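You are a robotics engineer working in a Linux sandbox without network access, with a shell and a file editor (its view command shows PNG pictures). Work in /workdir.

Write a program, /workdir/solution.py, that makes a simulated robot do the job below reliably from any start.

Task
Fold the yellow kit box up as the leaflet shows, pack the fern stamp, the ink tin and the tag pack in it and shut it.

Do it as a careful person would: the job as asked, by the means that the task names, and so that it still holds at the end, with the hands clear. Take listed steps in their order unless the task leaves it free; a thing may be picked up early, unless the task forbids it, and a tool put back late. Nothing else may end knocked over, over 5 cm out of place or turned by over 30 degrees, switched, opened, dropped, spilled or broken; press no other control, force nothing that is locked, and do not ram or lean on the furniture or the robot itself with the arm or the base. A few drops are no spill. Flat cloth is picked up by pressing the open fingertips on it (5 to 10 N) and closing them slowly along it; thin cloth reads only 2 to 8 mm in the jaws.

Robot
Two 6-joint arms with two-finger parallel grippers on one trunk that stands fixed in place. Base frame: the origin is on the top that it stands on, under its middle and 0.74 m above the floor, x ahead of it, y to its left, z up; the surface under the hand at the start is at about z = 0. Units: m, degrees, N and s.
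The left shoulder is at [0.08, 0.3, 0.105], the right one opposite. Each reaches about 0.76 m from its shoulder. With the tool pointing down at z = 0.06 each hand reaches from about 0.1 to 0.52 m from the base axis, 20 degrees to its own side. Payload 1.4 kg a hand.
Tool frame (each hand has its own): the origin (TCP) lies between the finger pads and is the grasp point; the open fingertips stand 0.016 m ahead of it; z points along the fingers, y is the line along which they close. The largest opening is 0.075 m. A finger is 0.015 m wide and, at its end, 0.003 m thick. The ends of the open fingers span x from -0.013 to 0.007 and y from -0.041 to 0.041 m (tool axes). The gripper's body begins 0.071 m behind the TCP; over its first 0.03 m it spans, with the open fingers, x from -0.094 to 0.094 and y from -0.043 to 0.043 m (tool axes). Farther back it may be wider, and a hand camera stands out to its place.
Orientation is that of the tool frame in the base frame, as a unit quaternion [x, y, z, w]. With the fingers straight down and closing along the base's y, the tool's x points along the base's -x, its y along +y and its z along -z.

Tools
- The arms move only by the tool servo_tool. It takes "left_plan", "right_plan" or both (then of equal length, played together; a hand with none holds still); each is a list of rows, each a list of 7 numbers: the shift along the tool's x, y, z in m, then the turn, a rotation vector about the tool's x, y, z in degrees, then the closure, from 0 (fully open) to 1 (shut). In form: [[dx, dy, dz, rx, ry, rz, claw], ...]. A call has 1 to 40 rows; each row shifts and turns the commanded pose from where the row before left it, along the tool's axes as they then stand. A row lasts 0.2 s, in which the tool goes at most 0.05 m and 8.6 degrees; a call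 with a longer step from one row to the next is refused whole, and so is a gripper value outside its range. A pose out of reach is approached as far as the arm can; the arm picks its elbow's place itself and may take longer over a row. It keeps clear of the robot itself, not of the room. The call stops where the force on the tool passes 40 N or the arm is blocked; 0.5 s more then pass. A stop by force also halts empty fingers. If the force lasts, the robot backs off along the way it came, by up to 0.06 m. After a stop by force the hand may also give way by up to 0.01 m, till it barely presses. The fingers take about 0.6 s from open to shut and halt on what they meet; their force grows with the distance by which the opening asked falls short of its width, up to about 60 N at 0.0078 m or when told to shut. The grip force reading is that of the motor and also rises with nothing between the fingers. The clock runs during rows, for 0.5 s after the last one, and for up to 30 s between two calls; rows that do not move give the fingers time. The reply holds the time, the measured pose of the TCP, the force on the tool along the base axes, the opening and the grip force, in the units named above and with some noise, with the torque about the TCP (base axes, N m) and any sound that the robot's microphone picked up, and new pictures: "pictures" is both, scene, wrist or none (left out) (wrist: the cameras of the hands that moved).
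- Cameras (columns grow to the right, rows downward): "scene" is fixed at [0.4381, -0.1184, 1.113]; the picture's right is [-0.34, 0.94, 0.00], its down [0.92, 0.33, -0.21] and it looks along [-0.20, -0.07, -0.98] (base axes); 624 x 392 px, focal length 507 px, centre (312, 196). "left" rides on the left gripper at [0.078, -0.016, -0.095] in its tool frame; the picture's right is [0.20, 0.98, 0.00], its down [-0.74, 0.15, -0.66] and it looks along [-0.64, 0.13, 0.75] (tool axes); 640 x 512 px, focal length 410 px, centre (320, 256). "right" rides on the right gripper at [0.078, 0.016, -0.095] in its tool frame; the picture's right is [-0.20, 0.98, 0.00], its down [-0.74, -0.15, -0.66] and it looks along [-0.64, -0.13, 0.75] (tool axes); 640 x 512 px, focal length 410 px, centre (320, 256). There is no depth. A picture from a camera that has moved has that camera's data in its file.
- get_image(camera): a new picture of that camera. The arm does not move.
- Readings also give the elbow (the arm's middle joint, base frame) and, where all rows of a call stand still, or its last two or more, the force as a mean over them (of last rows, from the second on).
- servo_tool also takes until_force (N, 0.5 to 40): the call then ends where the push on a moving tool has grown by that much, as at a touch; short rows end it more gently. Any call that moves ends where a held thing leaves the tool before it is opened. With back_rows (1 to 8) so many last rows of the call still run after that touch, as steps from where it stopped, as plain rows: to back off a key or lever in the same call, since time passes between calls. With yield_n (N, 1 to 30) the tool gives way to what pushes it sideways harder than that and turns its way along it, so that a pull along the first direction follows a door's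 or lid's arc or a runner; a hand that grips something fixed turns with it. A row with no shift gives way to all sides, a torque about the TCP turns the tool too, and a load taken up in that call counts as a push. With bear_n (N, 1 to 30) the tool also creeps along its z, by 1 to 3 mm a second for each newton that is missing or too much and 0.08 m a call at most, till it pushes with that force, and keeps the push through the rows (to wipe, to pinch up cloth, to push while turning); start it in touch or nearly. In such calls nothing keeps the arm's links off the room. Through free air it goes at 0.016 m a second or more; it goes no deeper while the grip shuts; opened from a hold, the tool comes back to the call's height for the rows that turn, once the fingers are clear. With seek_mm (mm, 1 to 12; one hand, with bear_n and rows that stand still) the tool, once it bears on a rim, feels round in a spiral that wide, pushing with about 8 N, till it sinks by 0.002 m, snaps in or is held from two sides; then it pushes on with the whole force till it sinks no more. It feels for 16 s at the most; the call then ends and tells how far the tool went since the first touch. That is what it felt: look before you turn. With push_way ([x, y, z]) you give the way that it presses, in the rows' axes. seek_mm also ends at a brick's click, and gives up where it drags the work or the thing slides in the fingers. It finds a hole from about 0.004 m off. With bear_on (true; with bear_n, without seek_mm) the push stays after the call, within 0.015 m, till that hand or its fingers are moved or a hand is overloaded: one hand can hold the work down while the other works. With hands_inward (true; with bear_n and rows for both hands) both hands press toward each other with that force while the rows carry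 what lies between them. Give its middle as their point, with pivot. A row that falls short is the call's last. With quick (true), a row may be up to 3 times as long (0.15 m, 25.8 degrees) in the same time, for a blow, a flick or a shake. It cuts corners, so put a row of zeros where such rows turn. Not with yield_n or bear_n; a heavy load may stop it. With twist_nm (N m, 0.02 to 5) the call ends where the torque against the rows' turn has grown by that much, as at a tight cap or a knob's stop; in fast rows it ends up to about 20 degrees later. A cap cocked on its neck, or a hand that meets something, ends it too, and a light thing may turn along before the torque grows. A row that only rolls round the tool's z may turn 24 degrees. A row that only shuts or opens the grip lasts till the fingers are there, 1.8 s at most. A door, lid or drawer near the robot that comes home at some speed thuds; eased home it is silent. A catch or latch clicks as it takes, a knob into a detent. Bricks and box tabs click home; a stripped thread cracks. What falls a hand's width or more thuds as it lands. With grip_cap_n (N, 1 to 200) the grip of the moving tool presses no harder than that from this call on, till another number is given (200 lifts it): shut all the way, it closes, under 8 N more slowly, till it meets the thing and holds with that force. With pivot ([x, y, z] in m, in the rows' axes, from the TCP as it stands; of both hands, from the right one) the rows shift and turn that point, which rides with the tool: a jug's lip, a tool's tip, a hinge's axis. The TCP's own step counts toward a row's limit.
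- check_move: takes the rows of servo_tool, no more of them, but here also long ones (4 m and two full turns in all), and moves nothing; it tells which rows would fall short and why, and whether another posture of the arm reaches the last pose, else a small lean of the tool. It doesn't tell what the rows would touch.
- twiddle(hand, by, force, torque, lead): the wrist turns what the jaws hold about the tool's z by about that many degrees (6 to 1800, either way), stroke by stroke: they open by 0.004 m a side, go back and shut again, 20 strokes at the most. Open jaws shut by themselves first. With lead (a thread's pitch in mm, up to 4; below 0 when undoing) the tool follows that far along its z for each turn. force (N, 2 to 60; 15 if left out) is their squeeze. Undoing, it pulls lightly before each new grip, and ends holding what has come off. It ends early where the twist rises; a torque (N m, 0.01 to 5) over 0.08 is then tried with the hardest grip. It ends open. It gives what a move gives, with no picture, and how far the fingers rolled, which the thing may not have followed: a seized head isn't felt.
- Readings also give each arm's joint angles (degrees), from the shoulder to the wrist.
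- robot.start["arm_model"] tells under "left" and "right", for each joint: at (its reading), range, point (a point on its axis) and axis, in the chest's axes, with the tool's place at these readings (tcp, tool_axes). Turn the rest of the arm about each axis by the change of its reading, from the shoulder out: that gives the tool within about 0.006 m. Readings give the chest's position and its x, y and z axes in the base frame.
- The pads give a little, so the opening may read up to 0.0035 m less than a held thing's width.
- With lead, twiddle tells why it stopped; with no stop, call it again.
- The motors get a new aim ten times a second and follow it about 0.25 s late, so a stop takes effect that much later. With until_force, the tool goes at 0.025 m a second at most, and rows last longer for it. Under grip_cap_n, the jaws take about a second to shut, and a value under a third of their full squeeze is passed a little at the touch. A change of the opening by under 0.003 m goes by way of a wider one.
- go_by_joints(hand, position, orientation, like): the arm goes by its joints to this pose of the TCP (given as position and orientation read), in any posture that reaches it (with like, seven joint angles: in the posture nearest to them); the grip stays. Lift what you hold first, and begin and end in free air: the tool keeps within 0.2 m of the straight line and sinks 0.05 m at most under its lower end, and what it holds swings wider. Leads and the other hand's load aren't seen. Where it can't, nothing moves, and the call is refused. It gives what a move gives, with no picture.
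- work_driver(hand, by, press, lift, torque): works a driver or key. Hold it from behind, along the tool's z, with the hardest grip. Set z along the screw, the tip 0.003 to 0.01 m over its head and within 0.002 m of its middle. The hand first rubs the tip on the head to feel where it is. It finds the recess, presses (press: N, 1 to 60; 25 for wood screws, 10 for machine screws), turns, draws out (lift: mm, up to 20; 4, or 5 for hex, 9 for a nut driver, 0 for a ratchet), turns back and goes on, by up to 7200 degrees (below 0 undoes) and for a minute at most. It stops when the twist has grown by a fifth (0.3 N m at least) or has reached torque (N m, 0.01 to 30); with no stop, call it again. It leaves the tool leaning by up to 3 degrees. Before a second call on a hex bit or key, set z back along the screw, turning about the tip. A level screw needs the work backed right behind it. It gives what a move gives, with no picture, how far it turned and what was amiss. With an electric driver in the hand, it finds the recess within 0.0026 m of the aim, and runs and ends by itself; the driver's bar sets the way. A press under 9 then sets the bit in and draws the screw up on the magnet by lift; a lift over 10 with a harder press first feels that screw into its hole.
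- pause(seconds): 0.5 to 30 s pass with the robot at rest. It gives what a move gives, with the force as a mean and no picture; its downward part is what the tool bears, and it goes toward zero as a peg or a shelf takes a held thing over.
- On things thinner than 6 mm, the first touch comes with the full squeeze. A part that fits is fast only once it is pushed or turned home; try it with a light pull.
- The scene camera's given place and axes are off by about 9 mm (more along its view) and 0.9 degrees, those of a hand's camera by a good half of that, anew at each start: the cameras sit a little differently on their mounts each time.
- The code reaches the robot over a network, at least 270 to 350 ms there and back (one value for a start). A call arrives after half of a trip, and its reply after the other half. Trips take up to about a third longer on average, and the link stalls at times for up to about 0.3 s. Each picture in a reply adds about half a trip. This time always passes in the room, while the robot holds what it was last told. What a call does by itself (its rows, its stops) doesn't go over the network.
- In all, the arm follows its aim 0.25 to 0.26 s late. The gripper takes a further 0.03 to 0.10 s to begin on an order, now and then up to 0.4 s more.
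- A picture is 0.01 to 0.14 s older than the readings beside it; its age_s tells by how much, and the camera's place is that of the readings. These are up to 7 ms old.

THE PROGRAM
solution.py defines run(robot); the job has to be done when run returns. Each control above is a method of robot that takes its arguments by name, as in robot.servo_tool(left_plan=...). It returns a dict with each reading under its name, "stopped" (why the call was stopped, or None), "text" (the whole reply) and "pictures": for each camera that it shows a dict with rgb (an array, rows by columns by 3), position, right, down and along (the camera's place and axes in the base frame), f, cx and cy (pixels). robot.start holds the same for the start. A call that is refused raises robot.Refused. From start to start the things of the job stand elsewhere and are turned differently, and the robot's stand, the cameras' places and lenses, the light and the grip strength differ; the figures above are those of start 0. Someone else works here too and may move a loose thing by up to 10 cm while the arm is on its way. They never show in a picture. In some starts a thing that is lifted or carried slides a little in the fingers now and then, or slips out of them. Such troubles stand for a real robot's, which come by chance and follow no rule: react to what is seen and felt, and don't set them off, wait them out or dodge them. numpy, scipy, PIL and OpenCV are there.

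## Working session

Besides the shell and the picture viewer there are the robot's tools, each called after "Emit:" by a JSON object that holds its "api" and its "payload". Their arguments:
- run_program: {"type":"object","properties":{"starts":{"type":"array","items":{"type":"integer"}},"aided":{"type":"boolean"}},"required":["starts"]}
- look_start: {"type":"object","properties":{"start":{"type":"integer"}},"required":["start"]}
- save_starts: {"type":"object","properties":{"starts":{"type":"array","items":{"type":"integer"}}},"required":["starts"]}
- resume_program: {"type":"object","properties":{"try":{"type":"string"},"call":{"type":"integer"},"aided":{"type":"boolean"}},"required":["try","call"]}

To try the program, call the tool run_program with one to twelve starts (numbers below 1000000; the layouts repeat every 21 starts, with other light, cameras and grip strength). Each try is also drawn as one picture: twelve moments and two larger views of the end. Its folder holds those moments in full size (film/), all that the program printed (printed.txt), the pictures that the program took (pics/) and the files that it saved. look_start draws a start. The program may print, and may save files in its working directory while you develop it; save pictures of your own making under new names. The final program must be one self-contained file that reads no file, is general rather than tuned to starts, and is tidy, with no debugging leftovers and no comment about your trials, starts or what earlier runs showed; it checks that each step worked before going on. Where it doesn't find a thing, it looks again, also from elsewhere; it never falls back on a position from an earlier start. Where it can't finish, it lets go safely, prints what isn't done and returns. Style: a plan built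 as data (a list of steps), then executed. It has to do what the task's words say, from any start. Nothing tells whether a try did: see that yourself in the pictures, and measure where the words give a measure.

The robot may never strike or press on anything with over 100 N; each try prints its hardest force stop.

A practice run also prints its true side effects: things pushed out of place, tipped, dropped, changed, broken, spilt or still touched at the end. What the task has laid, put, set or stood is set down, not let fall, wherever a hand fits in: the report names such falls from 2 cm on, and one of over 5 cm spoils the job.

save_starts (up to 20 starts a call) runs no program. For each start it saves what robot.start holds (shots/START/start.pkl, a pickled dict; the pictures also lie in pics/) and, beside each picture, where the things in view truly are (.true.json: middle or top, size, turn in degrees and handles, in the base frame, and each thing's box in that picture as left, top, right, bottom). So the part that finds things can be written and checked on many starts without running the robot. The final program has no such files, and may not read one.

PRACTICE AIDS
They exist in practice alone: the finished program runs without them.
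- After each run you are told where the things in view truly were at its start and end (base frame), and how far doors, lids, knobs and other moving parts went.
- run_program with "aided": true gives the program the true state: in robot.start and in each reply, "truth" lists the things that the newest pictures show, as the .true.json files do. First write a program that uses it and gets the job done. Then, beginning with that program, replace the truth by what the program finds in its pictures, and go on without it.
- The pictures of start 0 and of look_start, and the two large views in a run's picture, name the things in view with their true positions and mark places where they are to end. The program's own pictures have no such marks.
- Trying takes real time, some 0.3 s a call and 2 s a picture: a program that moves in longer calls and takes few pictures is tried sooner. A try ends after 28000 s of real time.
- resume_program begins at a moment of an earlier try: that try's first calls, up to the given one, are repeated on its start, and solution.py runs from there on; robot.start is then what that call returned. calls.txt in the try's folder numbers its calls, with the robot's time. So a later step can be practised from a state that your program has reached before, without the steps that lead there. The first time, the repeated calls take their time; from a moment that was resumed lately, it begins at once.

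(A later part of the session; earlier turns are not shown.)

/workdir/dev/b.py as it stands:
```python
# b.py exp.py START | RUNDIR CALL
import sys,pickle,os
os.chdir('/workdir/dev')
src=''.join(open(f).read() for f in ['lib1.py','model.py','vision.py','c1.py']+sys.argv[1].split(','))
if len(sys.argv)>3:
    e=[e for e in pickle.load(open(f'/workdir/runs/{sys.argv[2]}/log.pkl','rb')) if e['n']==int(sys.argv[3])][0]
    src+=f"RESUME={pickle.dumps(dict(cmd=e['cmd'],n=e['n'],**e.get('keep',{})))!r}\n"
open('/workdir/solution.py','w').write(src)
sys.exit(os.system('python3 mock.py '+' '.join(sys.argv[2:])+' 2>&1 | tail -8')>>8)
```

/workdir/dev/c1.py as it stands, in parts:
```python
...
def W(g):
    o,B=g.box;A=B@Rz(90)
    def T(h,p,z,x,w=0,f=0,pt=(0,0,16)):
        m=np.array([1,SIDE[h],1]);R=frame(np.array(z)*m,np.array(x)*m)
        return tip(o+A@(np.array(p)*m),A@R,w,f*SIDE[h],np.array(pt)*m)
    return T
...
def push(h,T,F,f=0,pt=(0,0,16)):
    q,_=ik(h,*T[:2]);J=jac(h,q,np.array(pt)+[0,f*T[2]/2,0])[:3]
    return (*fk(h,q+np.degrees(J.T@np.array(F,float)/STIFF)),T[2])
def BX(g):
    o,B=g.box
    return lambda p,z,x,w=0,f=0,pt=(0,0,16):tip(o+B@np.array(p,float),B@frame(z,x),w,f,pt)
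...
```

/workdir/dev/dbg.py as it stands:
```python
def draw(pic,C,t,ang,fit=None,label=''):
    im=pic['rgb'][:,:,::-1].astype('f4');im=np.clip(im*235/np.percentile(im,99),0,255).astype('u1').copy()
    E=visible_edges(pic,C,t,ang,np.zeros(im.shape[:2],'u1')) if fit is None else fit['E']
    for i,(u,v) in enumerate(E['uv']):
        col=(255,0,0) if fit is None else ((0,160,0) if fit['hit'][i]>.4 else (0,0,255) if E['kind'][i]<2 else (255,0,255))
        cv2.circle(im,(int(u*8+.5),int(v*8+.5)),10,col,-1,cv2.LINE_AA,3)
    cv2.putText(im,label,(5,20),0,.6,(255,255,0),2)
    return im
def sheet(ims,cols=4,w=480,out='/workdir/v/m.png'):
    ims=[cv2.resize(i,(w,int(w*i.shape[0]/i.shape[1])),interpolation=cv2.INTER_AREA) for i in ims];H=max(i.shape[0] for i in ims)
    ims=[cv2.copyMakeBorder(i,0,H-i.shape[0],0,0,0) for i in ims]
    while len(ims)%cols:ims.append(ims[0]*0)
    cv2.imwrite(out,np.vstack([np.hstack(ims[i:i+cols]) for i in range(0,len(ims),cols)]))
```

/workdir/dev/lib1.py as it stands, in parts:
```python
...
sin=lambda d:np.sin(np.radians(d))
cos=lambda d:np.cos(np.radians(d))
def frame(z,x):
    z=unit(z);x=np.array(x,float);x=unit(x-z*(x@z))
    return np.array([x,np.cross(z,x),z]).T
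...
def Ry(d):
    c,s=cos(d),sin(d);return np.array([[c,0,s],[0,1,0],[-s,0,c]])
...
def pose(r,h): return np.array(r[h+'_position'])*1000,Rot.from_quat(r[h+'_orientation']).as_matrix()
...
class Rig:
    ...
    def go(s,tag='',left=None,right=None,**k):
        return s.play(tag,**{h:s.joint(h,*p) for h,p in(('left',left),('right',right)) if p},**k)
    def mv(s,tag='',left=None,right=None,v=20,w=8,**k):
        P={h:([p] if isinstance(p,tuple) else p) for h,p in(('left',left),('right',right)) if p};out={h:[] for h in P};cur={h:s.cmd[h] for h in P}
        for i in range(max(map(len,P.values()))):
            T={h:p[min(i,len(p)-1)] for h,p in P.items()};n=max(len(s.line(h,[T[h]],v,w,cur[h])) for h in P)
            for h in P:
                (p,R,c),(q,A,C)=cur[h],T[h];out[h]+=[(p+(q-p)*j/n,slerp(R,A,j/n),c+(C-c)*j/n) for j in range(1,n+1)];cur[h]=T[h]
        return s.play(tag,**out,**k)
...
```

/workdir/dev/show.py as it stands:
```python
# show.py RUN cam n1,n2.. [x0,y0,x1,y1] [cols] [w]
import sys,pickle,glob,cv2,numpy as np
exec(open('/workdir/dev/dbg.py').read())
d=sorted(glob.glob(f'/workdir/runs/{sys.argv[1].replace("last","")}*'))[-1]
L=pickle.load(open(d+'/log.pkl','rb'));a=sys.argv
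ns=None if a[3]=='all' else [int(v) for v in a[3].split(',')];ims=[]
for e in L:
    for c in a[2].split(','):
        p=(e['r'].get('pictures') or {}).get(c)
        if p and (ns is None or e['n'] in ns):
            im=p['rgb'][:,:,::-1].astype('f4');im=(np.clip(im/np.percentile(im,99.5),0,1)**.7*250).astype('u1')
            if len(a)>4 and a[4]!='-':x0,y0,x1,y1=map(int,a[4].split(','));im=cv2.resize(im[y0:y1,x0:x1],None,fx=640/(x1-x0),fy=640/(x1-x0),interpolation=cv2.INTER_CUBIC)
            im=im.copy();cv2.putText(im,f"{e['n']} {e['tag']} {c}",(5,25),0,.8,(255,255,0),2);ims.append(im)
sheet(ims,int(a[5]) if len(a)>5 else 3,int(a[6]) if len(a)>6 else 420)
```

Emit:
{"api": "resume_program", "payload": {"try": "014_start20", "call": 3, "aided": true}}

```text
start 20: the program ran to its end; ended at 68 s after 19 calls; force stops 0; side effects: kit box is still touched; picture: runs/016_start20/film.png
truly, at the start (base frame, m): yellow kit box middle [0.318, -0.191, 0.002], turned 4.0 degrees; fern stamp middle [0.339, -0.431, 0.015], turned 95.0 degrees; yellow kit box inside top [0.318, -0.19, 0.003], turned 4.0 degrees; ink tin middle [0.251, -0.438, 0.015], turned 95.0 degrees; tag pack middle [0.163, -0.446, 0.015], turned 95.0 degrees; orange t-shirt middle [0.275, -0.594, 0.032], its own corners (two of the hem, then the upper outer ends) [[0.243, -0.572, 0.001], [0.243, -0.592, 0.003], [0.291, -0.684, 0.001], [0.211, -0.532, 0.006]], the middle of its top edge [0.386, -0.56, 0.004], 21% lying open; folded teal t-shirt middle [0.025, -0.625, 0.031], turned 91.0 degrees; yellow t-shirt middle [0.25, 0.234, 0.032], its own corners (two of the hem, then the upper outer ends) [[0.282, 0.212, 0.001], [0.282, 0.232, 0.003], [0.234, 0.324, 0.001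], [0.314, 0.172, 0.006]], the middle of its top edge [0.139, 0.2, 0.004], 21% lying open; goods board middle [0.251, -0.438, 0.003], turned 95.0 degrees; yellow kit box lid flap middle [0.3, 0.095, 0.002], turned to 0.0 degrees (shut 90.0, open 0.0); yellow kit box left front ear middle [0.215, -0.301, 0.002], turned to -0.0 degrees (shut 90.0, open 0.0); yellow kit box inner wall middle [0.328, -0.346, 0.002], turned to 0.0 degrees (shut 90.0, open 0.0); yellow kit box right lid wing middle [0.405, 0.014, 0.002], turned to 0.0 degrees (shut 90.0, open 0.0); yellow kit box wall top middle [0.326, -0.319, 0.002], turned to -0.0 degrees (shut 90.0, open 0.0); yellow kit box lid middle [0.306, 0.005, 0.002], turned to 0.0 degrees (shut 90.0, open 0.0); yellow kit box front wall middle [0.325, -0.292, 0.002], turned to -0.0 degrees (shut 90.0, open 0.0)
truly, at the end (base frame, m): yellow kit box middle [0.337, -0.199, 0.002], turned 4.0 degrees; fern stamp middle [0.339, -0.431, 0.015], turned 95.0 degrees; yellow kit box inside top [0.337, -0.198, 0.003], turned 4.0 degrees; ink tin middle [0.251, -0.438, 0.015], turned 95.0 degrees; tag pack middle [0.163, -0.446, 0.015], turned 95.0 degrees; yellow kit box back wall middle [0.33, -0.099, 0.002], turned to 0.1 degrees (shut 90.0, open 0.0); yellow kit box right back ear middle [0.44, -0.092, 0.002], turned to 0.3 degrees (shut 90.0, open 0.0); yellow kit box right front ear middle [0.455, -0.294, 0.002], turned to 0.0 degrees (shut 90.0, open 0.0); yellow kit box right side middle [0.448, -0.192, 0.002], turned to 1.0 degrees (shut 90.0, open 0.0); yellow kit box front wall middle [0.344, -0.3, 0.002], turned to 0.0 degrees (shut 90.0, open 0.0); yellow kit box lid middle [0.324, -0.004, 0.002], turned to -0.1 degrees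 (shut 90.0, open 0.0); yellow kit box right lid wing middle [0.423, 0.006, 0.002], turned to 0.0 degrees (shut 90.0, open 0.0); yellow kit box wall top middle [0.346, -0.327, 0.002], turned to 0.0 degrees (shut 90.0, open 0.0); yellow kit box left back ear middle [0.22, -0.107, 0.002], turned to 0.3 degrees (shut 90.0, open 0.0); yellow kit box left side middle [0.227, -0.207, 0.002], turned to 0.3 degrees (shut 90.0, open 0.0); yellow kit box left lid wing middle [0.223, -0.008, 0.002], turned to 0.0 degrees (shut 90.0, open 0.0)
truly, parts that move: yellow kit box lid flap turns from 90 (shut) to 0 (open) degrees: 0 at the start, 0 to 0 on the way, 0 at the end; yellow kit box left front ear turns from 90 (shut) to 0 (open) degrees: -0 at the start, -0 to -0 on the way, -0 at the end; yellow kit box inner wall turns from 90 (shut) to 0 (open) degrees: 0 at the start, 0 to 0 on the way, 0 at the end; yellow kit box right lid wing turns from 90 (shut) to 0 (open) degrees: 0 at the start, 0 to 0 on the way, 0 at the end; yellow kit box wall top turns from 90 (shut) to 0 (open) degrees: -0 at the start, -0 to -0 on the way, 0 at the end; yellow kit box lid turns from 90 (shut) to 0 (open) degrees: 0 at the start, -0.1 to 0.1 on the way, -0.1 at the end; yellow kit box front wall turns from 90 (shut) to 0 (open) degrees: -0 at the start, -0 to -0 on the way, 0 at the end; yellow kit box right front ear turns from 90 (shut) to 0 (open) degrees: -0 at the start, -0 to -0 on the way, 0 at the end
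```

```bash
/workdir/o; cd /workdir/dev;python3 show.py last right all - 4 320
```

```text
runs/016_start20
:: box=337,-200,2,y4,t0
#4 up t=14 | l 282,-143,32 e-1,6,-8 r1,1,0 F-1.1,-0.3,-0.9 w0 g42   :: box=338,-200,2,y4,t0
#5 over t=16 | l 387,-130,42 e0,1,2 r0,0,0 F0.5,-1.1,0.5 w0 g42   ::
#6 hold t=19 | l 390,-131,6 e22,-31,51 r-9,-6,0 F0.3,1.0,9.7 w0 g42   ::
#7 over t=22 | r 449,-252,48 e-2,0,4 r0,0,0 F-2.3,-0.4,-0.6 w75 g0   ::
#8 in t=24 | r 446,-252,5 e19,2,8 r0,-4,0 F2.9,0.6,3.7 w75 g0   ::
#9 lift t=26 | r 425,-254,6 e1,0,-3 r0,0,0 F-1.0,0.6,-0.3 w75 g0   ::
#10 lift t=27 | r 416,-255,17 e2,0,-2 r0,0,0 F0.8,-0.2,0.5 w75 g0   ::
#11 off t=29 | r 452,-252,18 e-2,0,3 r0,0,0 F-0.6,-0.3,-0.1 w75 g0   ::
#12 again t=32 | r 405,-256,24 e3,-1,-4 r0,0,0 F0.7,-0.7,0.5 w75 g0   :: box=338,-199,2,y4,t0
#13 off t=34 | r 451,-253,26 e-3,-1,2 r0,0,0 F-2.7,-0.1,0.4 w75 g0   ::
#14 again t=37 | r 387,-258,33 e4,-1,-1 r0,0,0 F0.8,-1.0,0.5 w75 g0   :: box=337,-199,2,y4,t0
#15 off t=39 | r 453,-253,37 e-1,-1,3 r0,0,0 F-1.0,0.1,0.1 w75 g0   ::
#16 wait t=43 | r 453,-253,37 e-1,-1,3 r0,0,0 F-1.2,0.4,-1.0 w75 g0   ::
#17 again t=47 | r 365,-259,29 e-1,-1,-1 r0,0,0 F0.8,0.1,-0.2 w75 g0   ::
#18 off t=49 | r 449,-253,34 e-4,-1,1 r0,0,0 F-2.3,0.2,-0.6 w75 g0   ::
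#19 again t=53 | r 354,-260,14 e0,-1,0 r0,0,0 F1.9,0.0,-0.6 w75 g0   ::
#20 off t=55 | r 452,-251,43 e-2,1,4 r0,0,0 F-1.1,0.6,0.8 w75 g0   ::
#21 wait t=59 | r 452,-251,43 e-1,1,5 r0,0,0 F-0.9,0.0,-1.3 w75 g0   ::
#22 wait t=68 | r 453,-252,43 e-1,1,5 r0,0,0 F-0.9,-0.3,-1.1 w75 g0   ::
```

View /workdir/v/m.png

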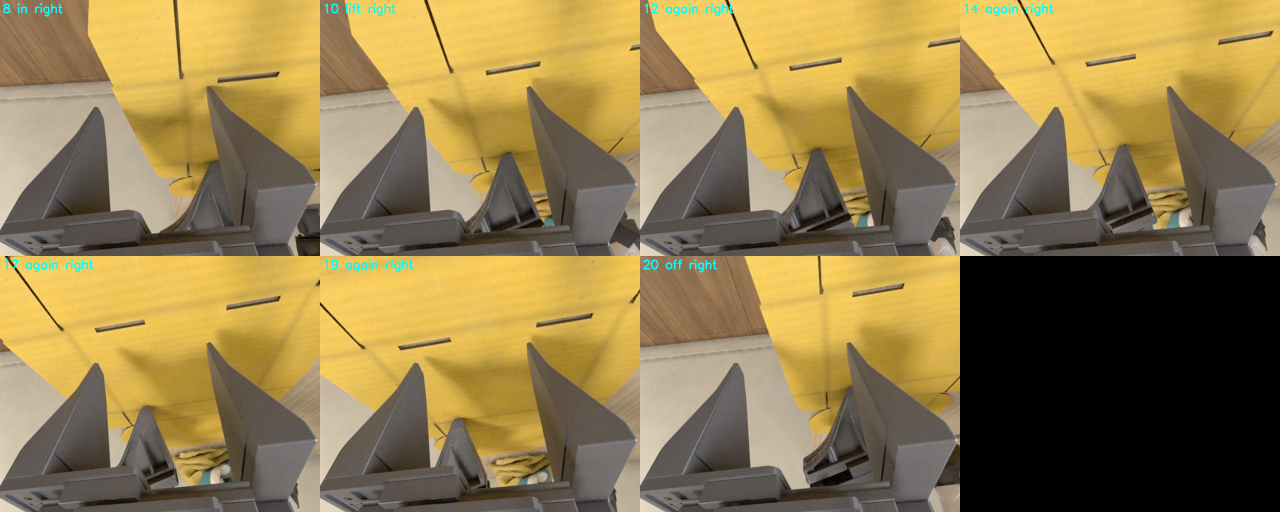

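```bash
cd /workdir/dev; cat > e7.py <<'EOF'
def main(g):
    T=BX(g)
    R=lambda x,z,F=(0,0,0):push('right',T([x,-60,z],[-.03,.35,-1],-X),F)
    A=lambda a,n=6,t=2:R(86.8+48*cos(a)+6,-15+48*sin(a),Ry(-a)@[-n*max(0,cos(a)),0,t])
    g.go('over',right=R(160,40))
    for top in(15,30,45,60,90,120):
        g.mv('in',right=[R(160,-17),A(0,t=0)],v=10)
        g.mv(f'lift{top}',right=[A(a) for a in np.arange(0,top+1,7.5)],v=10,pictures='wrist')
        g.mv('off',right=[R(160,max(10,-15+48*sin(top)))],v=20)
    g.mv('wait',right=[R(160,35)]*40)
EOF
python3 b.py e7.py 016_start20 7
```

```text
    ~~~~^^^^^^^^^^^^^^^^^^^^^^^^
  File "/workdir/solution.py", line 76, in go
    return s.play(tag,**{h:s.joint(h,*p) for h,p in(('left',left),('right',right)) if p},**k)
                           ~~~~~~~^^^^^^
  File "/workdir/solution.py", line 70, in joint
    if m<0: raise RuntimeError(f'{h} out of reach {q1} {m}')
            ^^^^^^^^^^^^^^^^^^^^^^^^^^^^^^^^^^^^^^^^^^^^^^^^
RuntimeError: right out of reach [-0.6 62.1 28.7 92.5 70.9 -5.4] -4.457910616270141
```

```bash
cd /workdir/dev; sed -i 's/\[-.03,.35,-1\]/[.08,.35,-1]/; s/160/152/g' e7.py; python3 b.py e7.py 016_start20 7
```

```text
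mock ok 20 74.5
```

Emit:
{"api": "resume_program", "payload": {"try": "016_start20", "call": 7, "aided": true}}

```text
start 20: the program ran to its end; ended at 77 s after 20 calls; force stops 0; side effects: kit box is still touched; picture: runs/017_start20/film.png
truly, at the start (base frame, m): yellow kit box middle [0.318, -0.191, 0.002], turned 4.0 degrees; fern stamp middle [0.339, -0.431, 0.015], turned 95.0 degrees; yellow kit box inside top [0.318, -0.19, 0.003], turned 4.0 degrees; ink tin middle [0.251, -0.438, 0.015], turned 95.0 degrees; tag pack middle [0.163, -0.446, 0.015], turned 95.0 degrees; orange t-shirt middle [0.275, -0.594, 0.032], its own corners (two of the hem, then the upper outer ends) [[0.243, -0.572, 0.001], [0.243, -0.592, 0.003], [0.291, -0.684, 0.001], [0.211, -0.532, 0.006]], the middle of its top edge [0.386, -0.56, 0.004], 21% lying open; folded teal t-shirt middle [0.025, -0.625, 0.031], turned 91.0 degrees; yellow t-shirt middle [0.25, 0.234, 0.032], its own corners (two of the hem, then the upper outer ends) [[0.282, 0.212, 0.001], [0.282, 0.232, 0.003], [0.234, 0.324, 0.001], [0.314, 0.172, 0.006]], the middle of its top edge [0.139, 0.2, 0.004], 21% lying open; goods board middle [0.251, -0.438, 0.003], turned 95.0 degrees; yellow kit box lid flap middle [0.3, 0.095, 0.002], turned to 0.0 degrees (shut 90.0, open 0.0); yellow kit box left front ear middle [0.215, -0.301, 0.002], turned to -0.0 degrees (shut 90.0, open 0.0); yellow kit box inner wall middle [0.328, -0.346, 0.002], turned to 0.0 degrees (shut 90.0, open 0.0); yellow kit box right lid wing middle [0.405, 0.014, 0.002], turned to 0.0 degrees (shut 90.0, open 0.0); yellow kit box wall top middle [0.326, -0.319, 0.002], turned to -0.0 degrees (shut 90.0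, open 0.0); yellow kit box lid middle [0.306, 0.005, 0.002], turned to 0.0 degrees (shut 90.0, open 0.0); yellow kit box front wall middle [0.325, -0.292, 0.002], turned to -0.0 degrees (shut 90.0, open 0.0)
truly, at the end (base frame, m): yellow kit box middle [0.319, -0.189, 0.002], turned -7.0 degrees; fern stamp middle [0.337, -0.431, 0.015], turned 95.0 degrees; yellow kit box inside top [0.32, -0.188, 0.003], turned -7.0 degrees; tag pack middle [0.162, -0.446, 0.015], turned 95.0 degrees; yellow kit box back wall middle [0.331, -0.089, 0.002], turned to 0.1 degrees (shut 90.0, open 0.0); yellow kit box right back ear middle [0.441, -0.103, 0.003], turned to 1.3 degrees (shut 90.0, open 0.0); yellow kit box right side middle [0.429, -0.203, 0.002], turned to 1.4 degrees (shut 90.0, open 0.0); yellow kit box right front ear middle [0.417, -0.304, 0.002], turned to -0.0 degrees (shut 90.0, open 0.0); yellow kit box lid middle [0.343, 0.006, 0.002], turned to -0.1 degrees (shut 90.0, open 0.0); yellow kit box right lid wing middle [0.443, -0.003, 0.002], turned to 0.0 degrees (shut 90.0, open 0.0); yellow kit box left back ear middle [0.222, -0.077, 0.002], turned to 1.3 degrees (shut 90.0, open 0.0); yellow kit box left side middle [0.21, -0.176, 0.002], turned to 0.3 degrees (shut 90.0, open 0.0); yellow kit box front wall middle [0.307, -0.289, 0.002], turned to 0.0 degrees (shut 90.0, open 0.0); yellow kit box left lid wing middle [0.244, 0.021, 0.002], turned to 0.1 degrees (shut 90.0, open 0.0); yellow kit box wall top middle [0.304, -0.316, 0.002], turned to 0.1 degrees (shut 90.0, open 0.0); yellow kit box inner wall middle [0.301, -0.343, 0.002], turned to -0.0 degrees (shut 90.0, open 0.0)
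truly, parts that move: yellow kit box lid flap turns from 90 (shut) to 0 (open) degrees: 0 at the start, 0 to 0 on the way, 0 at the end; yellow kit box left front ear turns from 90 (shut) to 0 (open) degrees: -0 at the start, -0 to -0 on the way, -0 at the end; yellow kit box inner wall turns from 90 (shut) to 0 (open) degrees: 0 at the start, -0.1 to 0 on the way, -0 at the end; yellow kit box right lid wing turns from 90 (shut) to 0 (open) degrees: 0 at the start, 0 to 0 on the way, 0 at the end; yellow kit box wall top turns from 90 (shut) to 0 (open) degrees: -0 at the start, -0 to 0.1 on the way, 0.1 at the end; yellow kit box lid turns from 90 (shut) to 0 (open) degrees: 0 at the start, -0.2 to 0.1 on the way, -0.1 at the end; yellow kit box front wall turns from 90 (shut) to 0 (open) degrees: -0 at the start, -0 to 0.1 on the way, 0 at the end; yellow kit box right front ear turns from 90 (shut) to 0 (open) degrees: -0 at the start, -0 to -0 on the way, -0 at the end
```

```bash
/workdir/o
```

```text
runs/017_start20
:: box=338,-200,2,y4,t0
#8 over t=25 | r 490,-250,44 e-4,0,4 r0,0,1 F-1.4,0.1,-0.8 w0 g40   ::
#9 in t=28 | r 475,-251,-13 e29,-3,3 r0,-7,0 F5.4,-1.9,2.9 w0 g40   :: box=334,-197,2,y2,t0
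#10 lift15 t=30 | r 469,-253,-11 e24,-5,-9 r-1,-6,0 F4.8,-2.1,-0.2 w0 g40   :: box=330,-194,2,y0,t0 RS=2.4
#11 off t=31 | r 494,-251,15 e0,-2,5 r0,-1,0 F-0.5,-0.6,0.1 w0 g40   :: box=330,-194,2,y-1,t0 RS=0
#12 in t=34 | r 467,-250,-18 e21,-2,-2 r0,-5,0 F4.7,-0.6,1.7 w0 g40   :: box=329,-193,2,y-1,t0
#13 lift30 t=36 | r 460,-253,-6 e17,-4,-13 r-1,-4,0 F3.1,-0.8,-2.3 w0 g40   :: box=324,-191,5,y-4,t3 BW=2.6 LBE=2.4 RBE=2.1 RS=6.3
#14 off t=37 | r 491,-251,12 e-2,-2,2 r0,0,0 F-2.6,0.8,0.4 w0 g40   :: box=324,-191,2,y-4,t0 BW=0 LBE=0 RBE=0 RS=0
#15 in t=40 | r 459,-250,-20 e14,-2,-4 r0,-3,0 F4.3,-2.2,-0.3 w0 g40   ::
#16 lift45 t=42 | r 457,-250,6 e16,0,-9 r0,-3,0 F4.1,-0.2,-1.8 w0 g39   :: box=323,-191,7,y-5,t4 BW=3.8 LBE=3.6 RBE=3.2 RS=6.0
#17 off t=44 | r 493,-248,22 e-1,1,3 r0,0,0 F0.6,-0.2,0.5 w0 g40   :: box=323,-191,2,y-5,t0 BW=0 LBE=0 RBE=0 RS=0
#18 in t=47 | r 457,-248,-19 e12,0,-3 r0,-2,0 F0.7,-0.8,-0.7 w0 g40   ::
#19 lift60 t=49 | r 443,-250,18 e5,1,-4 r0,-1,0 F1.8,0.2,0.0 w0 g40   :: box=321,-190,2,y-6,t0
#20 off t=51 | r 493,-250,28 e-1,-1,1 r0,0,0 F-0.8,0.2,-0.4 w0 g40   ::
#21 in t=54 | r 454,-248,-20 e9,0,-5 r0,-2,0 F0.2,0.1,-0.9 w0 g40   :: RS=1.6
#22 lift90 t=57 | r 423,-251,30 e1,1,-3 r0,1,0 F1.2,-0.7,-0.1 w0 g40   :: box=320,-190,2,y-6,t0 RS=0
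#23 off t=59 | r 492,-250,36 e-1,-1,3 r0,0,0 F-2.2,-0.4,-1.3 w0 g40   ::
#24 in t=62 | r 453,-249,-22 e7,-1,-6 r0,-1,0 F1.0,0.2,-1.5 w0 g40   :: RS=1.6
#25 lift120 t=66 | r 400,-252,21 e0,3,-3 r0,1,0 F2.2,-0.3,-0.2 w0 g40   :: box=319,-189,2,y-7,t0 RS=0
#26 off t=68 | r 491,-250,29 e-3,-1,3 r0,0,0 F-2.0,-0.2,-0.5 w0 g39   ::
#27 wait t=77 | r 492,-250,37 e-2,0,2 r0,0,0 F-0.7,-0.4,0.0 w0 g40   ::
```

```bash
cd /workdir/dev; cat > e6.py <<'EOF'
def main(g):
    T=W(g);h='right'
    g.go('away',left=([300,200,200],frame([.3,0,-1],-X),75))
    for cap in(14,):
        def P(a,z=3,F=24,y=64,w=75,shut=False):
            p,R,_=push(h,T(h,[0,y,z],[0,sin(a-4),-cos(a-4)],-X,w,-1),[0,0,-F],1 if a else 0)
            return p,R,0 if shut else w
        g.go('over',right=P(0,30,0))
        g.mv('press',right=P(0),v=8)
        g.mv('close',right=[P(0,y=69,w=65,shut=1)]*5,v=8,pictures='wrist',grip_cap_n=cap)
        for a in(8,12,16,22,30,40,50,60):
            g.mv(f'rock{a}',right=P(a,F=24-a*.15,y=69,w=65-a*.1,shut=1),v=8,pictures='wrist')
            if g.r['right_width']<.03:break
        g.mv('open',right=P(a,F=10,y=69),v=8,pictures='wrist')
        g.mv('up',right=P(a,60,0),v=8)
        g.mv('wait',right=[P(a,60,0)]*20)
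EOF
python3 b.py e6.py 011_start6 7
```

```text
mock ok 8 47.2
```

Emit:
{"api": "resume_program", "payload": {"try": "011_start6", "call": 7, "aided": true}}

```text
start 6: the program ran to its end; ended at 59 s after 12 calls; force stops 0; side effects: tee yellow was pushed out of place; picture: runs/018_start6/film.png
truly, at the start (base frame, m): yellow kit box middle [0.281, -0.19, 0.002], turned 10.0 degrees; fern stamp middle [0.337, -0.471, 0.015], turned 87.0 degrees; yellow kit box inside top [0.28, -0.188, 0.003], turned 10.0 degrees; ink tin middle [0.249, -0.465, 0.015], turned 87.0 degrees; tag pack middle [0.161, -0.46, 0.015], turned 87.0 degrees; folded teal t-shirt middle [0.075, -0.675, 0.031], turned 91.0 degrees; orange t-shirt middle [0.325, -0.644, 0.032], its own corners (two of the hem, then the upper outer ends) [[0.293, -0.622, 0.001], [0.293, -0.642, 0.003], [0.341, -0.734, 0.001], [0.261, -0.582, 0.006]], the middle of its top edge [0.436, -0.61, 0.004], 21% lying open; folded teal t-shirt middle [0.065, -0.679, 0.01], turned 89.0 degrees; yellow t-shirt middle [0.3, 0.184, 0.032], its own corners (two of the hem, then the upper outer ends) [[0.332, 0.162, 0.001], [0.332, 0.182, 0.003], [0.284, 0.274, 0.001], [0.364, 0.122, 0.006]], the middle of its top edge [0.189, 0.15, 0.004], 21% lying open; goods board middle [0.249, -0.465, 0.003], turned 87.0 degrees; baren knob middle [0.205, -0.83, 0.017], turned -90.0 degrees; yellow kit box lid flap middle [0.23, 0.093, 0.003], turned to 0.0 degrees (shut 90.0, open 0.0); yellow kit box right lid wing middle [0.344, 0.024, 0.002], turned to -0.0 degrees (shut 90.0, open 0.0); baren cover middle [0.175, -0.935, 0.011], turned 90.0 degrees; yellow kit box inner wall middle [0.308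, -0.342, 0.002], turned to 0.0 degrees (shut 90.0, open 0.0); yellow kit box left front ear middle [0.19, -0.31, 0.002], turned to -0.0 degrees (shut 90.0, open 0.0)
truly, at the end (base frame, m): yellow kit box middle [0.283, -0.089, 0.002], turned -44.0 degrees; fern stamp middle [0.337, -0.471, 0.015], turned 87.0 degrees; yellow kit box inside top [0.284, -0.087, 0.003], turned -44.0 degrees; ink tin middle [0.249, -0.465, 0.015], turned 87.0 degrees; tag pack middle [0.161, -0.46, 0.015], turned 87.0 degrees; yellow kit box right side middle [0.363, -0.165, 0.005], turned to 7.3 degrees (shut 90.0, open 0.0); yellow kit box right front ear middle [0.292, -0.239, 0.005], turned to 0.0 degrees (shut 90.0, open 0.0); yellow kit box right back ear middle [0.432, -0.092, 0.005], turned to 0.2 degrees (shut 90.0, open 0.0); yellow kit box front wall middle [0.213, -0.161, 0.002], turned to 0.1 degrees (shut 90.0, open 0.0); yellow kit box back wall middle [0.353, -0.016, 0.002], turned to 0.0 degrees (shut 90.0, open 0.0); yellow kit box wall top middle [0.194, -0.181, 0.002], turned to 0.0 degrees (shut 90.0, open 0.0); yellow kit box inner wall middle [0.176, -0.2, 0.002], turned to 0.0 degrees (shut 90.0, open 0.0); yellow t-shirt middle [0.414, 0.21, 0.021], its own corners (two of the hem, then the upper outer ends) [[0.422, 0.222, 0.001], [0.408, 0.237, 0.003], [0.301, 0.274, 0.001], [0.538, 0.103, -0.053]], the middle of its top edge [0.39, 0.166, 0.005], 26% lying open; yellow kit box left lid wing middle [0.349, 0.125, 0.002], turned to 0.0 degrees (shut 90.0, open 0.0); yellow kit box right lid wing middle [0.493, -0.014, 0.002], turned to 0.3 degrees (shut 90.0, open 0.0); yellow kit box left side middle [0.203, -0.012, 0.002], turned to 0.3 degrees (shut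 90.0, open 0.0)
truly, parts that move: yellow kit box lid flap turns from 90 (shut) to 0 (open) degrees: 0 at the start, 0 to 0 on the way, 0 at the end; yellow kit box right lid wing turns from 90 (shut) to 0 (open) degrees: -0 at the start, -0 to 0.3 on the way, 0.3 at the end; yellow kit box inner wall turns from 90 (shut) to 0 (open) degrees: 0 at the start, 0 to 0 on the way, 0 at the end; yellow kit box left front ear turns from 90 (shut) to 0 (open) degrees: -0 at the start, -0 to -0 on the way, 0 at the end; yellow kit box back wall turns from 90 (shut) to 0 (open) degrees: 0 at the start, 0 to 0.2 on the way, 0 at the end; yellow kit box lid turns from 90 (shut) to 0 (open) degrees: 0.3 at the start, 0.3 to 0.3 on the way, 0.3 at the end; yellow kit box front wall turns from 90 (shut) to 0 (open) degrees: 0 at the start, 0 to 0.2 on the way, 0.1 at the end; yellow kit box right side turns from 90 (shut) to 0 (open) degrees: 0.3 at the start, 0.3 to 19.6 on the way, 7.3 at the end
```

```bash
/workdir/o
```

```text
runs/018_start6
:: box=283,-87,2,y-44,t0
#8 away t=31 | l 308,198,183 e3,-2,-1 r0,0,0 F1.4,-0.9,1.2 w75 g0   ::
#9 over t=33 | r 355,-157,29 e-1,0,1 r0,0,-1 F-2.0,-0.3,-0.1 w75 g0   ::
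#10 press t=35 | r 356,-158,0 e3,0,37 r0,-2,0 F-1.5,3.1,21.2 w74 g0   ::
#11 close t=42 | r 359,-160,-1 e5,-1,37 r0,-2,0 F0.0,0.1,19.2 w61 g12   :: box=285,-89,2,y-44,t0
#12 rock8 t=43 | r 359,-159,4 e5,1,33 r1,-1,1 F1.5,0.2,17.6 w61 g10   :: RS=9.4
#13 rock12 t=45 | r 358,-159,6 e8,-1,32 r1,-2,1 F2.3,-1.2,16.4 w60 g14   :: RS=14.4
#14 rock16 t=46 | r 358,-158,8 e11,-3,32 r0,-3,1 F1.6,0.3,16.6 w59 g12   :: RS=19.6
#15 rock22 t=48 | r 355,-156,10 e13,-4,31 r-1,-3,2 F-0.8,0.2,18.0 w53 g0   :: box=285,-88,2,y-44,t0 RS=7.3
#16 rock30 t=49 | r 349,-151,8 e12,-4,27 r-1,-4,1 F-1.5,0.6,12.5 w30 g0   :: box=286,-90,2,y-43,t0
#17 open t=51 | r 364,-164,21 e13,-9,19 r-3,-4,0 F1.2,-0.2,7.2 w74 g0   :: box=287,-91,2,y-43,t0
#18 up t=54 | r 352,-158,71 e-1,-3,-5 r0,1,0 F0.4,-1.2,0.2 w75 g0   :: box=283,-89,2,y-44,t0
#19 wait t=59 | r 352,-157,71 e-1,-2,-5 r0,1,0 F0.4,-0.1,-1.1 w75 g0   ::
```

```bash
cd /workdir/dev; cat > e6.py <<'EOF'
def main(g):
    T=W(g);h='right'
    def P(a,z=3,F=20,y=66,w=75,shut=False):
        p,R,_=push(h,T(h,[0,y,z],[0,sin(a),-cos(a)],-X,w,-1),[0,0,-F],1 if a>0 else 0)
        return p,R,0 if shut else w
    g.go('over',right=P(-2,30,0))
    g.mv('press',right=P(-2),v=8)
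    g.mv('close',right=[P(0,y=69,w=65,shut=1)],v=8,grip_cap_n=12)
    g.mv('close',right=[P(0,y=69,w=65,shut=1)],v=8)
    for a,w,y in((15,58,72),(30,54,72),(40,50,72),(20,45,74),(0,30,78),(0,3,85)):
        g.mv(f'rock{a}',right=P(a,F=16 if w>40 else 8,y=y,w=w,shut=1),v=8,pictures='wrist')
    g.mv('open',right=P(0,F=8,y=78,w=40),v=8,pictures='wrist')
    g.mv('shut',right=[P(0,F=8,y=85,w=0)]*2,v=8,grip_cap_n=30)
    g.mv('wait',right=[P(0,F=8,y=85+.01*(i%2),w=0) for i in range(40)])
    g.mv('open',right=P(0,F=8,y=78,w=40),v=8)
    for a in (15,30):
        g.mv('shut',right=[P(0,F=8,y=85,w=0)]*2,v=8)
        g.mv(f'bend{a}',right=P(a,F=6,y=85,w=0),v=8,pictures='wrist')
        g.mv('open',right=P(a-10,F=6,y=78,w=40),v=8)
    g.mv('up',right=P(10,70,0,w=40,y=60),v=8,pictures='wrist')
    g.mv('wait',right=[P(10,70,0,w=40,y=60)]*40)
EOF
python3 b.py e6.py 018_start6 19
```

```text
mock ok 22 104.9
```

Emit:
{"api": "resume_program", "payload": {"try": "018_start6", "call": 19, "aided": true}}

```text
start 6: the program ran to its end; ended at 110 s after 22 calls; force stops 0; side effects: tee yellow was pushed out of place; picture: runs/019_start6/film.png
truly, at the start (base frame, m): yellow kit box middle [0.281, -0.19, 0.002], turned 10.0 degrees; fern stamp middle [0.337, -0.471, 0.015], turned 87.0 degrees; yellow kit box inside top [0.28, -0.188, 0.003], turned 10.0 degrees; ink tin middle [0.249, -0.465, 0.015], turned 87.0 degrees; tag pack middle [0.161, -0.46, 0.015], turned 87.0 degrees; folded teal t-shirt middle [0.075, -0.675, 0.031], turned 91.0 degrees; orange t-shirt middle [0.325, -0.644, 0.032], its own corners (two of the hem, then the upper outer ends) [[0.293, -0.622, 0.001], [0.293, -0.642, 0.003], [0.341, -0.734, 0.001], [0.261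, -0.582, 0.006]], the middle of its top edge [0.436, -0.61, 0.004], 21% lying open; folded teal t-shirt middle [0.065, -0.679, 0.01], turned 89.0 degrees; yellow t-shirt middle [0.3, 0.184, 0.032], its own corners (two of the hem, then the upper outer ends) [[0.332, 0.162, 0.001], [0.332, 0.182, 0.003], [0.284, 0.274, 0.001], [0.364, 0.122, 0.006]], the middle of its top edge [0.189, 0.15, 0.004], 21% lying open; goods board middle [0.249, -0.465, 0.003], turned 87.0 degrees; baren knob middle [0.205, -0.83, 0.017], turned -90.0 degrees; yellow kit box lid flap middle [0.23, 0.093, 0.003], turned to 0.0 degrees (shut 90.0, open 0.0); yellow kit box right lid wing middle [0.344, 0.024, 0.002], turned to -0.0 degrees (shut 90.0, open 0.0); baren cover middle [0.175, -0.935, 0.011], turned 90.0 degrees; yellow kit box inner wall middle [0.308, -0.342, 0.002], turned to 0.0 degrees (shut 90.0, open 0.0); yellow kit box left front ear middle [0.19, -0.31, 0.002], turned to -0.0 degrees (shut 90.0, open 0.0)
truly, at the end (base frame, m): yellow kit box middle [0.294, -0.107, 0.002], turned -40.0 degrees; fern stamp middle [0.337, -0.471, 0.015], turned 87.0 degrees; yellow kit box inside top [0.295, -0.105, 0.003], turned -40.0 degrees; ink tin middle [0.249, -0.465, 0.015], turned 87.0 degrees; tag pack middle [0.161, -0.46, 0.015], turned 87.0 degrees; yellow kit box right side middle [0.379, -0.177, 0.005], turned to 7.2 degrees (shut 90.0, open 0.0); yellow kit box right front ear middle [0.314, -0.256, 0.005], turned to 0.0 degrees (shut 90.0, open 0.0); yellow kit box right back ear middle [0.443, -0.1, 0.005], turned to 0.2 degrees (shut 90.0, open 0.0); yellow kit box front wall middle [0.23, -0.184, 0.002], turned to 0.1 degrees (shut 90.0, open 0.0); yellow kit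 box back wall middle [0.358, -0.029, 0.002], turned to -0.0 degrees (shut 90.0, open 0.0); yellow kit box wall top middle [0.212, -0.206, 0.002], turned to 0.0 degrees (shut 90.0, open 0.0); yellow kit box inner wall middle [0.195, -0.226, 0.002], turned to 0.0 degrees (shut 90.0, open 0.0); yellow kit box left side middle [0.209, -0.036, 0.002], turned to 0.3 degrees (shut 90.0, open 0.0); yellow t-shirt middle [0.413, 0.21, 0.019], its own corners (two of the hem, then the upper outer ends) [[0.422, 0.222, 0.001], [0.408, 0.236, 0.003], [0.301, 0.274, 0.001], [0.532, 0.119, -0.076]], the middle of its top edge [0.385, 0.158, 0.004], 26% lying open; yellow kit box left back ear middle [0.273, 0.041, 0.002], turned to 0.3 degrees (shut 90.0, open 0.0); yellow kit box left lid wing middle [0.343, 0.111, 0.002], turned to 0.0 degrees (shut 90.0, open 0.0)
truly, parts that move: yellow kit box lid flap turns from 90 (shut) to 0 (open) degrees: 0 at the start, 0 to 0 on the way, 0 at the end; yellow kit box right lid wing turns from 90 (shut) to 0 (open) degrees: -0 at the start, -0 to 0.3 on the way, 0.3 at the end; yellow kit box inner wall turns from 90 (shut) to 0 (open) degrees: 0 at the start, 0 to 0 on the way, 0 at the end; yellow kit box left front ear turns from 90 (shut) to 0 (open) degrees: -0 at the start, -0 to -0 on the way, -0 at the end; yellow kit box back wall turns from 90 (shut) to 0 (open) degrees: 0 at the start, 0 to 0.2 on the way, -0 at the end; yellow kit box lid turns from 90 (shut) to 0 (open) degrees: 0.3 at the start, -0.1 to 0.3 on the way, -0.1 at the end; yellow kit box front wall turns from 90 (shut) to 0 (open) degrees: 0 at the start, 0 to 0.2 on the way, 0.1 at the end; yellow kit box right side turns from 90 (shut) to 0 (open) degrees: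 0.3 at the start, 0.3 to 19.6 on the way, 7.2 at the end
```

```bash
/workdir/o; cd /workdir/dev;python3 show.py last right all - 5 260
```

```text
runs/019_start6
:: box=283,-89,2,y-44,t0 RS=7.3
#20 over t=60 | r 356,-164,32 e-2,-3,3 r0,0,0 F-0.2,-1.1,-1.2 w75 g0   ::
#21 press t=63 | r 357,-161,0 e3,-1,30 r1,-2,0 F0.7,-0.5,15.3 w75 g0   :: box=283,-88,2,y-44,t0
#22 close t=64 | r 354,-159,0 e4,-1,29 r2,-1,0 F0.5,-1.3,15.1 w65 g14   :: box=283,-89,2,y-44,t0 RS=7.6
#23 close t=65 | r 354,-159,0 e4,-1,29 r2,-1,0 F1.4,-1.0,15.6 w65 g13   ::
#24 rock15 t=67 | r 353,-157,8 e7,-1,23 r0,-2,1 F0.2,1.1,13.3 w50 g0   :: box=281,-85,2,y-44,t0 RS=9.5
#25 rock30 t=70 | r 343,-147,2 e6,0,17 r0,-3,1 F-2.4,1.2,6.9 w0 g12   :: box=286,-91,2,y-43,t0
#26 rock40 t=72 | r 343,-146,2 e10,-6,19 r-2,-3,1 F0.3,-1.1,6.2 w0 g12   ::
#27 rock20 t=73 | r 344,-148,2 e4,2,18 r0,-3,1 F-3.0,2.6,13.3 w0 g12   ::
#28 rock0 t=75 | r 345,-148,2 e-3,4,12 r1,0,0 F-2.0,1.7,5.7 w0 g12   ::
#29 rock0 t=76 | r 344,-147,2 e1,1,12 r1,0,0 F1.1,0.3,5.6 w0 g11   ::
#30 open t=77 | r 344,-149,3 e-7,7,13 r2,1,0 F-2.9,2.0,5.1 w40 g0   :: box=295,-106,2,y-40,t0 RS=8.6
#31 shut t=79 | r 346,-149,3 e3,-2,12 r1,-1,0 F1.7,0.8,7.8 w16 g3   ::
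#32 wait t=88 | r 345,-148,3 e3,-1,12 r1,-1,0 F-1.0,-0.6,6.9 w0 g2   ::
#33 open t=89 | r 349,-152,3 e-3,4,12 r1,-1,0 F-2.5,1.0,6.7 w40 g0   :: box=297,-109,2,y-40,t0 RS=7.2
#34 shut t=90 | r 347,-149,3 e5,-2,12 r0,-1,0 F1.3,-0.2,8.7 w15 g0   :: box=295,-107,2,y-40,t0
#35 bend15 t=92 | r 345,-148,3 e5,-2,10 r-1,-1,0 F0.4,1.5,4.5 w0 g42   :: box=297,-109,2,y-39,t0
#36 open t=93 | r 356,-158,5 e4,-1,9 r0,-1,0 F-0.9,0.1,4.5 w40 g0   :: box=293,-105,2,y-40,t0
#37 shut t=95 | r 347,-149,2 e4,-2,11 r0,-1,0 F-0.4,-0.2,6.6 w1 g2   :: box=296,-108,2,y-39,t0
#38 bend30 t=96 | r 346,-148,3 e8,-4,13 r-1,-2,1 F-0.8,-0.8,4.0 w0 g0   ::
#39 open t=98 | r 359,-160,10 e10,-6,11 r-2,-3,0 F0.9,-0.5,6.5 w40 g0   :: box=295,-108,2,y-39,t0
#40 up t=101 | r 339,-147,67 e-2,-2,-7 r-1,1,0 F-0.1,0.4,-1.0 w40 g0   :: box=294,-107,2,y-40,t0
#41 wait t=110 | r 339,-147,67 e-1,-2,-6 r-1,0,0 F-0.9,1.1,-1.1 w40 g0   ::
```

View /workdir/v/m.png

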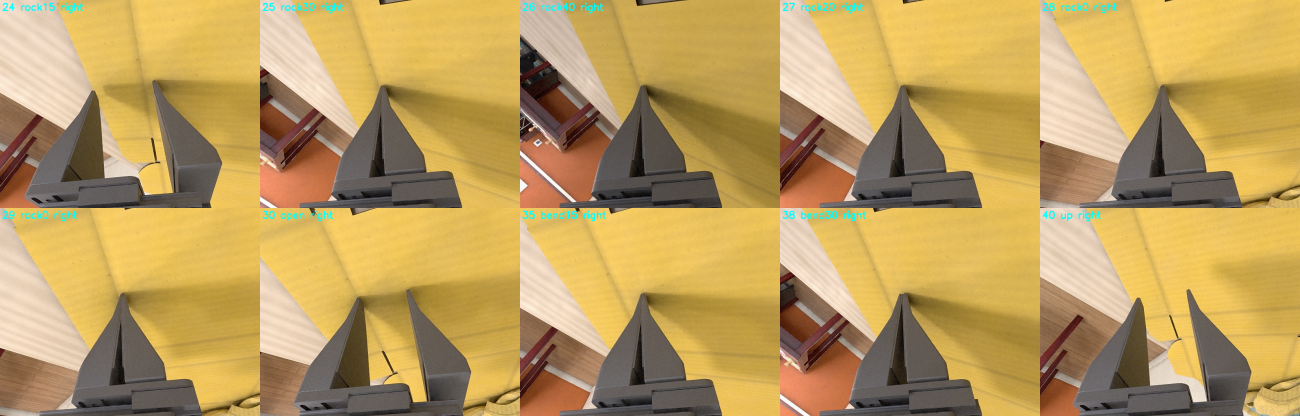

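```bash
cd /workdir/dev; cat > e6.py <<'EOF'
def main(g):
    h='right'
    for cap,F,top in((7,16,40),(13,22,40),(20,30,40),(13,22,50)):
        T=W(g)
        def P(a,z=3,F=F,y=66,w=75,shut=False):
            p,R,_=push(h,T(h,[0,y,z],[0,sin(a),-cos(a)],-X,w,-1),[0,0,-F],1 if a>0 else 0)
            return p,R,0 if shut else w
        y=86.8+48*cos(g.ang['RS'])-68
        g.go('over',right=P(-2,50,0,y))
        g.mv('press',right=P(-2,y=y),v=8)
        g.mv('close',right=[P(0,y=y+3,w=65,shut=1)],v=8,grip_cap_n=cap)
        g.mv('close',right=[P(0,y=y+3,w=65,shut=1)],v=8)
        o=f'>> cap {cap} from {g.ang["RS"]}:'
        for a in range(3,top,3):
            w=g.r['right_width']*1000
            r=g.mv(f'rock{a}',right=P(a,F=F*(1-a/150),y=y+3,w=w,shut=1),v=8,w=1.5)
            p,R=pose(r,h);w1=r['right_width']*1000
            o+=f" [{-R[2,1]*w1:.1f} {48*sin(g.ang['RS']):.1f} {g.ang['RS']} w{w1:.1f} g{r['right_grip_force']:.0f} F{r['right_contact_force'][2]:.0f}]"
            if w1<w-4:break
        g.mv('open',right=P(a,F=0,y=y,z=6),v=30,w=8)
        g.mv('up',right=P(0,60,0,y),v=20)
        print(o,'->',g.ang['RS'])
EOF
python3 b.py e6.py 018_start6 19
```

```text
mock ok 79 165.1
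```

Emit:
{"api": "resume_program", "payload": {"try": "018_start6", "call": 19, "aided": true}}

```text
start 6: the program ran to its end; ended at 131 s after 44 calls; force stops 0; side effects: tee yellow was pushed out of place; picture: runs/020_start6/film.png
truly, at the start (base frame, m): yellow kit box middle [0.281, -0.19, 0.002], turned 10.0 degrees; fern stamp middle [0.337, -0.471, 0.015], turned 87.0 degrees; yellow kit box inside top [0.28, -0.188, 0.003], turned 10.0 degrees; ink tin middle [0.249, -0.465, 0.015], turned 87.0 degrees; tag pack middle [0.161, -0.46, 0.015], turned 87.0 degrees; folded teal t-shirt middle [0.075, -0.675, 0.031], turned 91.0 degrees; orange t-shirt middle [0.325, -0.644, 0.032], its own corners (two of the hem, then the upper outer ends) [[0.293, -0.622, 0.001], [0.293, -0.642, 0.003], [0.341, -0.734, 0.001], [0.261, -0.582, 0.006]], the middle of its top edge [0.436, -0.61, 0.004], 21% lying open; folded teal t-shirt middle [0.065, -0.679, 0.01], turned 89.0 degrees; yellow t-shirt middle [0.3, 0.184, 0.032], its own corners (two of the hem, then the upper outer ends) [[0.332, 0.162, 0.001], [0.332, 0.182, 0.003], [0.284, 0.274, 0.001], [0.364, 0.122, 0.006]], the middle of its top edge [0.189, 0.15, 0.004], 21% lying open; goods board middle [0.249, -0.465, 0.003], turned 87.0 degrees; baren knob middle [0.205, -0.83, 0.017], turned -90.0 degrees; yellow kit box lid flap middle [0.23, 0.093, 0.003], turned to 0.0 degrees (shut 90.0, open 0.0); yellow kit box right lid wing middle [0.344, 0.024, 0.002], turned to -0.0 degrees (shut 90.0, open 0.0); baren cover middle [0.175, -0.935, 0.011], turned 90.0 degrees; yellow kit box inner wall middle [0.308, -0.342, 0.002], turned to 0.0 degrees (shut 90.0, open 0.0);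 yellow kit box left front ear middle [0.19, -0.31, 0.002], turned to -0.0 degrees (shut 90.0, open 0.0)
truly, at the end (base frame, m): yellow kit box middle [0.267, -0.069, 0.002], turned -46.0 degrees; fern stamp middle [0.337, -0.471, 0.015], turned 87.0 degrees; yellow kit box inside top [0.269, -0.068, 0.003], turned -46.0 degrees; ink tin middle [0.249, -0.465, 0.015], turned 87.0 degrees; tag pack middle [0.161, -0.46, 0.015], turned 87.0 degrees; yellow kit box right side middle [0.343, -0.149, 0.007], turned to 13.5 degrees (shut 90.0, open 0.0); yellow kit box right front ear middle [0.269, -0.219, 0.007], turned to 0.0 degrees (shut 90.0, open 0.0); yellow kit box right back ear middle [0.416, -0.079, 0.007], turned to 0.2 degrees (shut 90.0, open 0.0); yellow kit box front wall middle [0.194, -0.139, 0.002], turned to 0.2 degrees (shut 90.0, open 0.0); yellow kit box back wall middle [0.34, 0.0, 0.002], turned to 0.1 degrees (shut 90.0, open 0.0); yellow kit box wall top middle [0.175, -0.158, 0.002], turned to 0.0 degrees (shut 90.0, open 0.0); yellow kit box inner wall middle [0.155, -0.176, 0.002], turned to 0.0 degrees (shut 90.0, open 0.0); yellow t-shirt middle [0.413, 0.213, 0.021], its own corners (two of the hem, then the upper outer ends) [[0.422, 0.223, 0.001], [0.408, 0.237, 0.003], [0.301, 0.274, 0.001], [0.534, 0.108, -0.056]], the middle of its top edge [0.387, 0.176, 0.006], 26% lying open; yellow kit box left lid wing middle [0.342, 0.141, 0.002], turned to 0.0 degrees (shut 90.0, open 0.0); yellow kit box right lid wing middle [0.481, -0.004, 0.002], turned to 0.3 degrees (shut 90.0, open 0.0); yellow kit box left side middle [0.191, 0.011, 0.002], turned to 0.3 degrees (shut 90.0, open 0.0)
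truly, parts that move: yellow kit box lid flap turns from 90 (shut) to 0 (open) degrees: 0 at the start, 0 to 0 on the way, 0 at the end; yellow kit box right lid wing turns from 90 (shut) to 0 (open) degrees: -0 at the start, -0 to 0.3 on the way, 0.3 at the end; yellow kit box inner wall turns from 90 (shut) to 0 (open) degrees: 0 at the start, 0 to 0 on the way, 0 at the end; yellow kit box left front ear turns from 90 (shut) to 0 (open) degrees: -0 at the start, -0 to -0 on the way, -0 at the end; yellow kit box right side turns from 90 (shut) to 0 (open) degrees: 7.3 at the start, 7.3 to 33 on the way, 13.5 at the end; yellow kit box right front ear turns from 90 (shut) to 0 (open) degrees: 0 at the start, 0 to 0 on the way, 0 at the end; yellow kit box right back ear turns from 90 (shut) to 0 (open) degrees: 0.2 at the start, 0.2 to 0.2 on the way, 0.2 at the end; yellow kit box front wall turns from 90 (shut) to 0 (open) degrees: 0.1 at the start, 0.1 to 0.4 on the way, 0.2 at the end
```

```bash
cd /workdir; grep -E '>>|stopped' $(ls -d runs/* | tail -1)/out.txt
```

```text
>> cap 7 from 7.9: [2.5 10.7 12.9 w64.0 g8 F14] [5.4 13.6 16.5 w63.7 g6 F13] [8.5 16.8 20.5 w63.5 g5 F14] [11.4 19.4 23.8 w60.5 g6 F13] [14.4 22.5 27.9 w59.9 g5 F12] [16.7 23.2 28.9 w56.7 g5 F11] [13.3 8.9 10.7 w38.9 g0 F10] -> 10.7
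>> cap 13 from 10.9: [1.6 13.6 16.4 w66.2 g12 F19] [4.7 16.7 20.3 w65.9 g10 F17] [7.9 19.8 24.4 w62.4 g9 F17] [10.5 22.2 27.5 w54.0 g8 F10] -> 11.2
>> cap 20 from 11.4: [2.2 14.6 17.7 w64.8 g16 F24] [5.2 17.7 21.7 w64.3 g16 F23] [8.7 21.4 26.5 w62.4 g15 F22] [11.7 24.8 31.1 w59.4 g14 F23] [13.0 26.1 33.0 w46.2 g9 F18] -> 13.1
>> cap 13 from 13.2: [2.0 15.2 18.5 w65.9 g11 F20] [5.2 18.4 22.6 w65.3 g9 F19] [8.2 21.8 27.0 w61.8 g9 F14] [9.8 23.0 28.6 w44.3 g14 F14] -> 13.5
```

```bash
cd /workdir/dev; cat > e6.py <<'EOF'
def main(g):
    h='right'
    T=W(g)
    def P(a,z=3,F=22,y=66,w=75,shut=False):
        p,R,_=push(h,T(h,[0,y,z],[0,sin(a),-cos(a)],-X,w,-1),[0,0,-F],1 if a>0 else 0)
        return p,R,0 if shut else w
    y=66
    g.go('over',right=P(-2,50,0,y))
    g.mv('press',right=P(0,y=y),v=8)
    g.mv('close',right=[P(0,y=y,w=68,shut=1)],v=8,grip_cap_n=5)
    wd=lambda:g.r['right_width']*1000
    for a in (10,20,30,40,45,35,25,15,5,0,10,20,30,20,10,0):
        g.mv(f'rock{a}',right=P(a,F=22-a/9,y=y,w=wd(),shut=1),v=8,w=3)
    g.mv('open',right=P(0,F=0,y=y,z=12),v=30,pictures='wrist')
    for a in (0,15,30,45):
        T=W(g);b=max(-20,g.ang['RS']-90)
        g.mv('to',right=P(b,F=0,y=70,z=14,w=40),v=8)
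        g.mv('shut',right=[P(b,F=0,y=85,z=8,w=0)],v=8,grip_cap_n=40)
        g.mv('shut',right=[P(b,F=3,y=85,w=0)],v=8)
        g.mv(f'bend{a}',right=P(a,F=4,y=85,w=0),v=8,w=4,pictures='wrist')
        g.mv('open',right=P(a-20,F=0,y=70,z=14,w=40),v=30,w=4)
    g.mv('up',right=P(10,70,0,w=40,y=60),v=8,pictures='wrist')
    g.mv('wait',right=[P(10,70,0,w=40,y=60)]*40)
EOF
python3 b.py e6.py 020_start6 63
```

```text
mock ok 42 203.9
```

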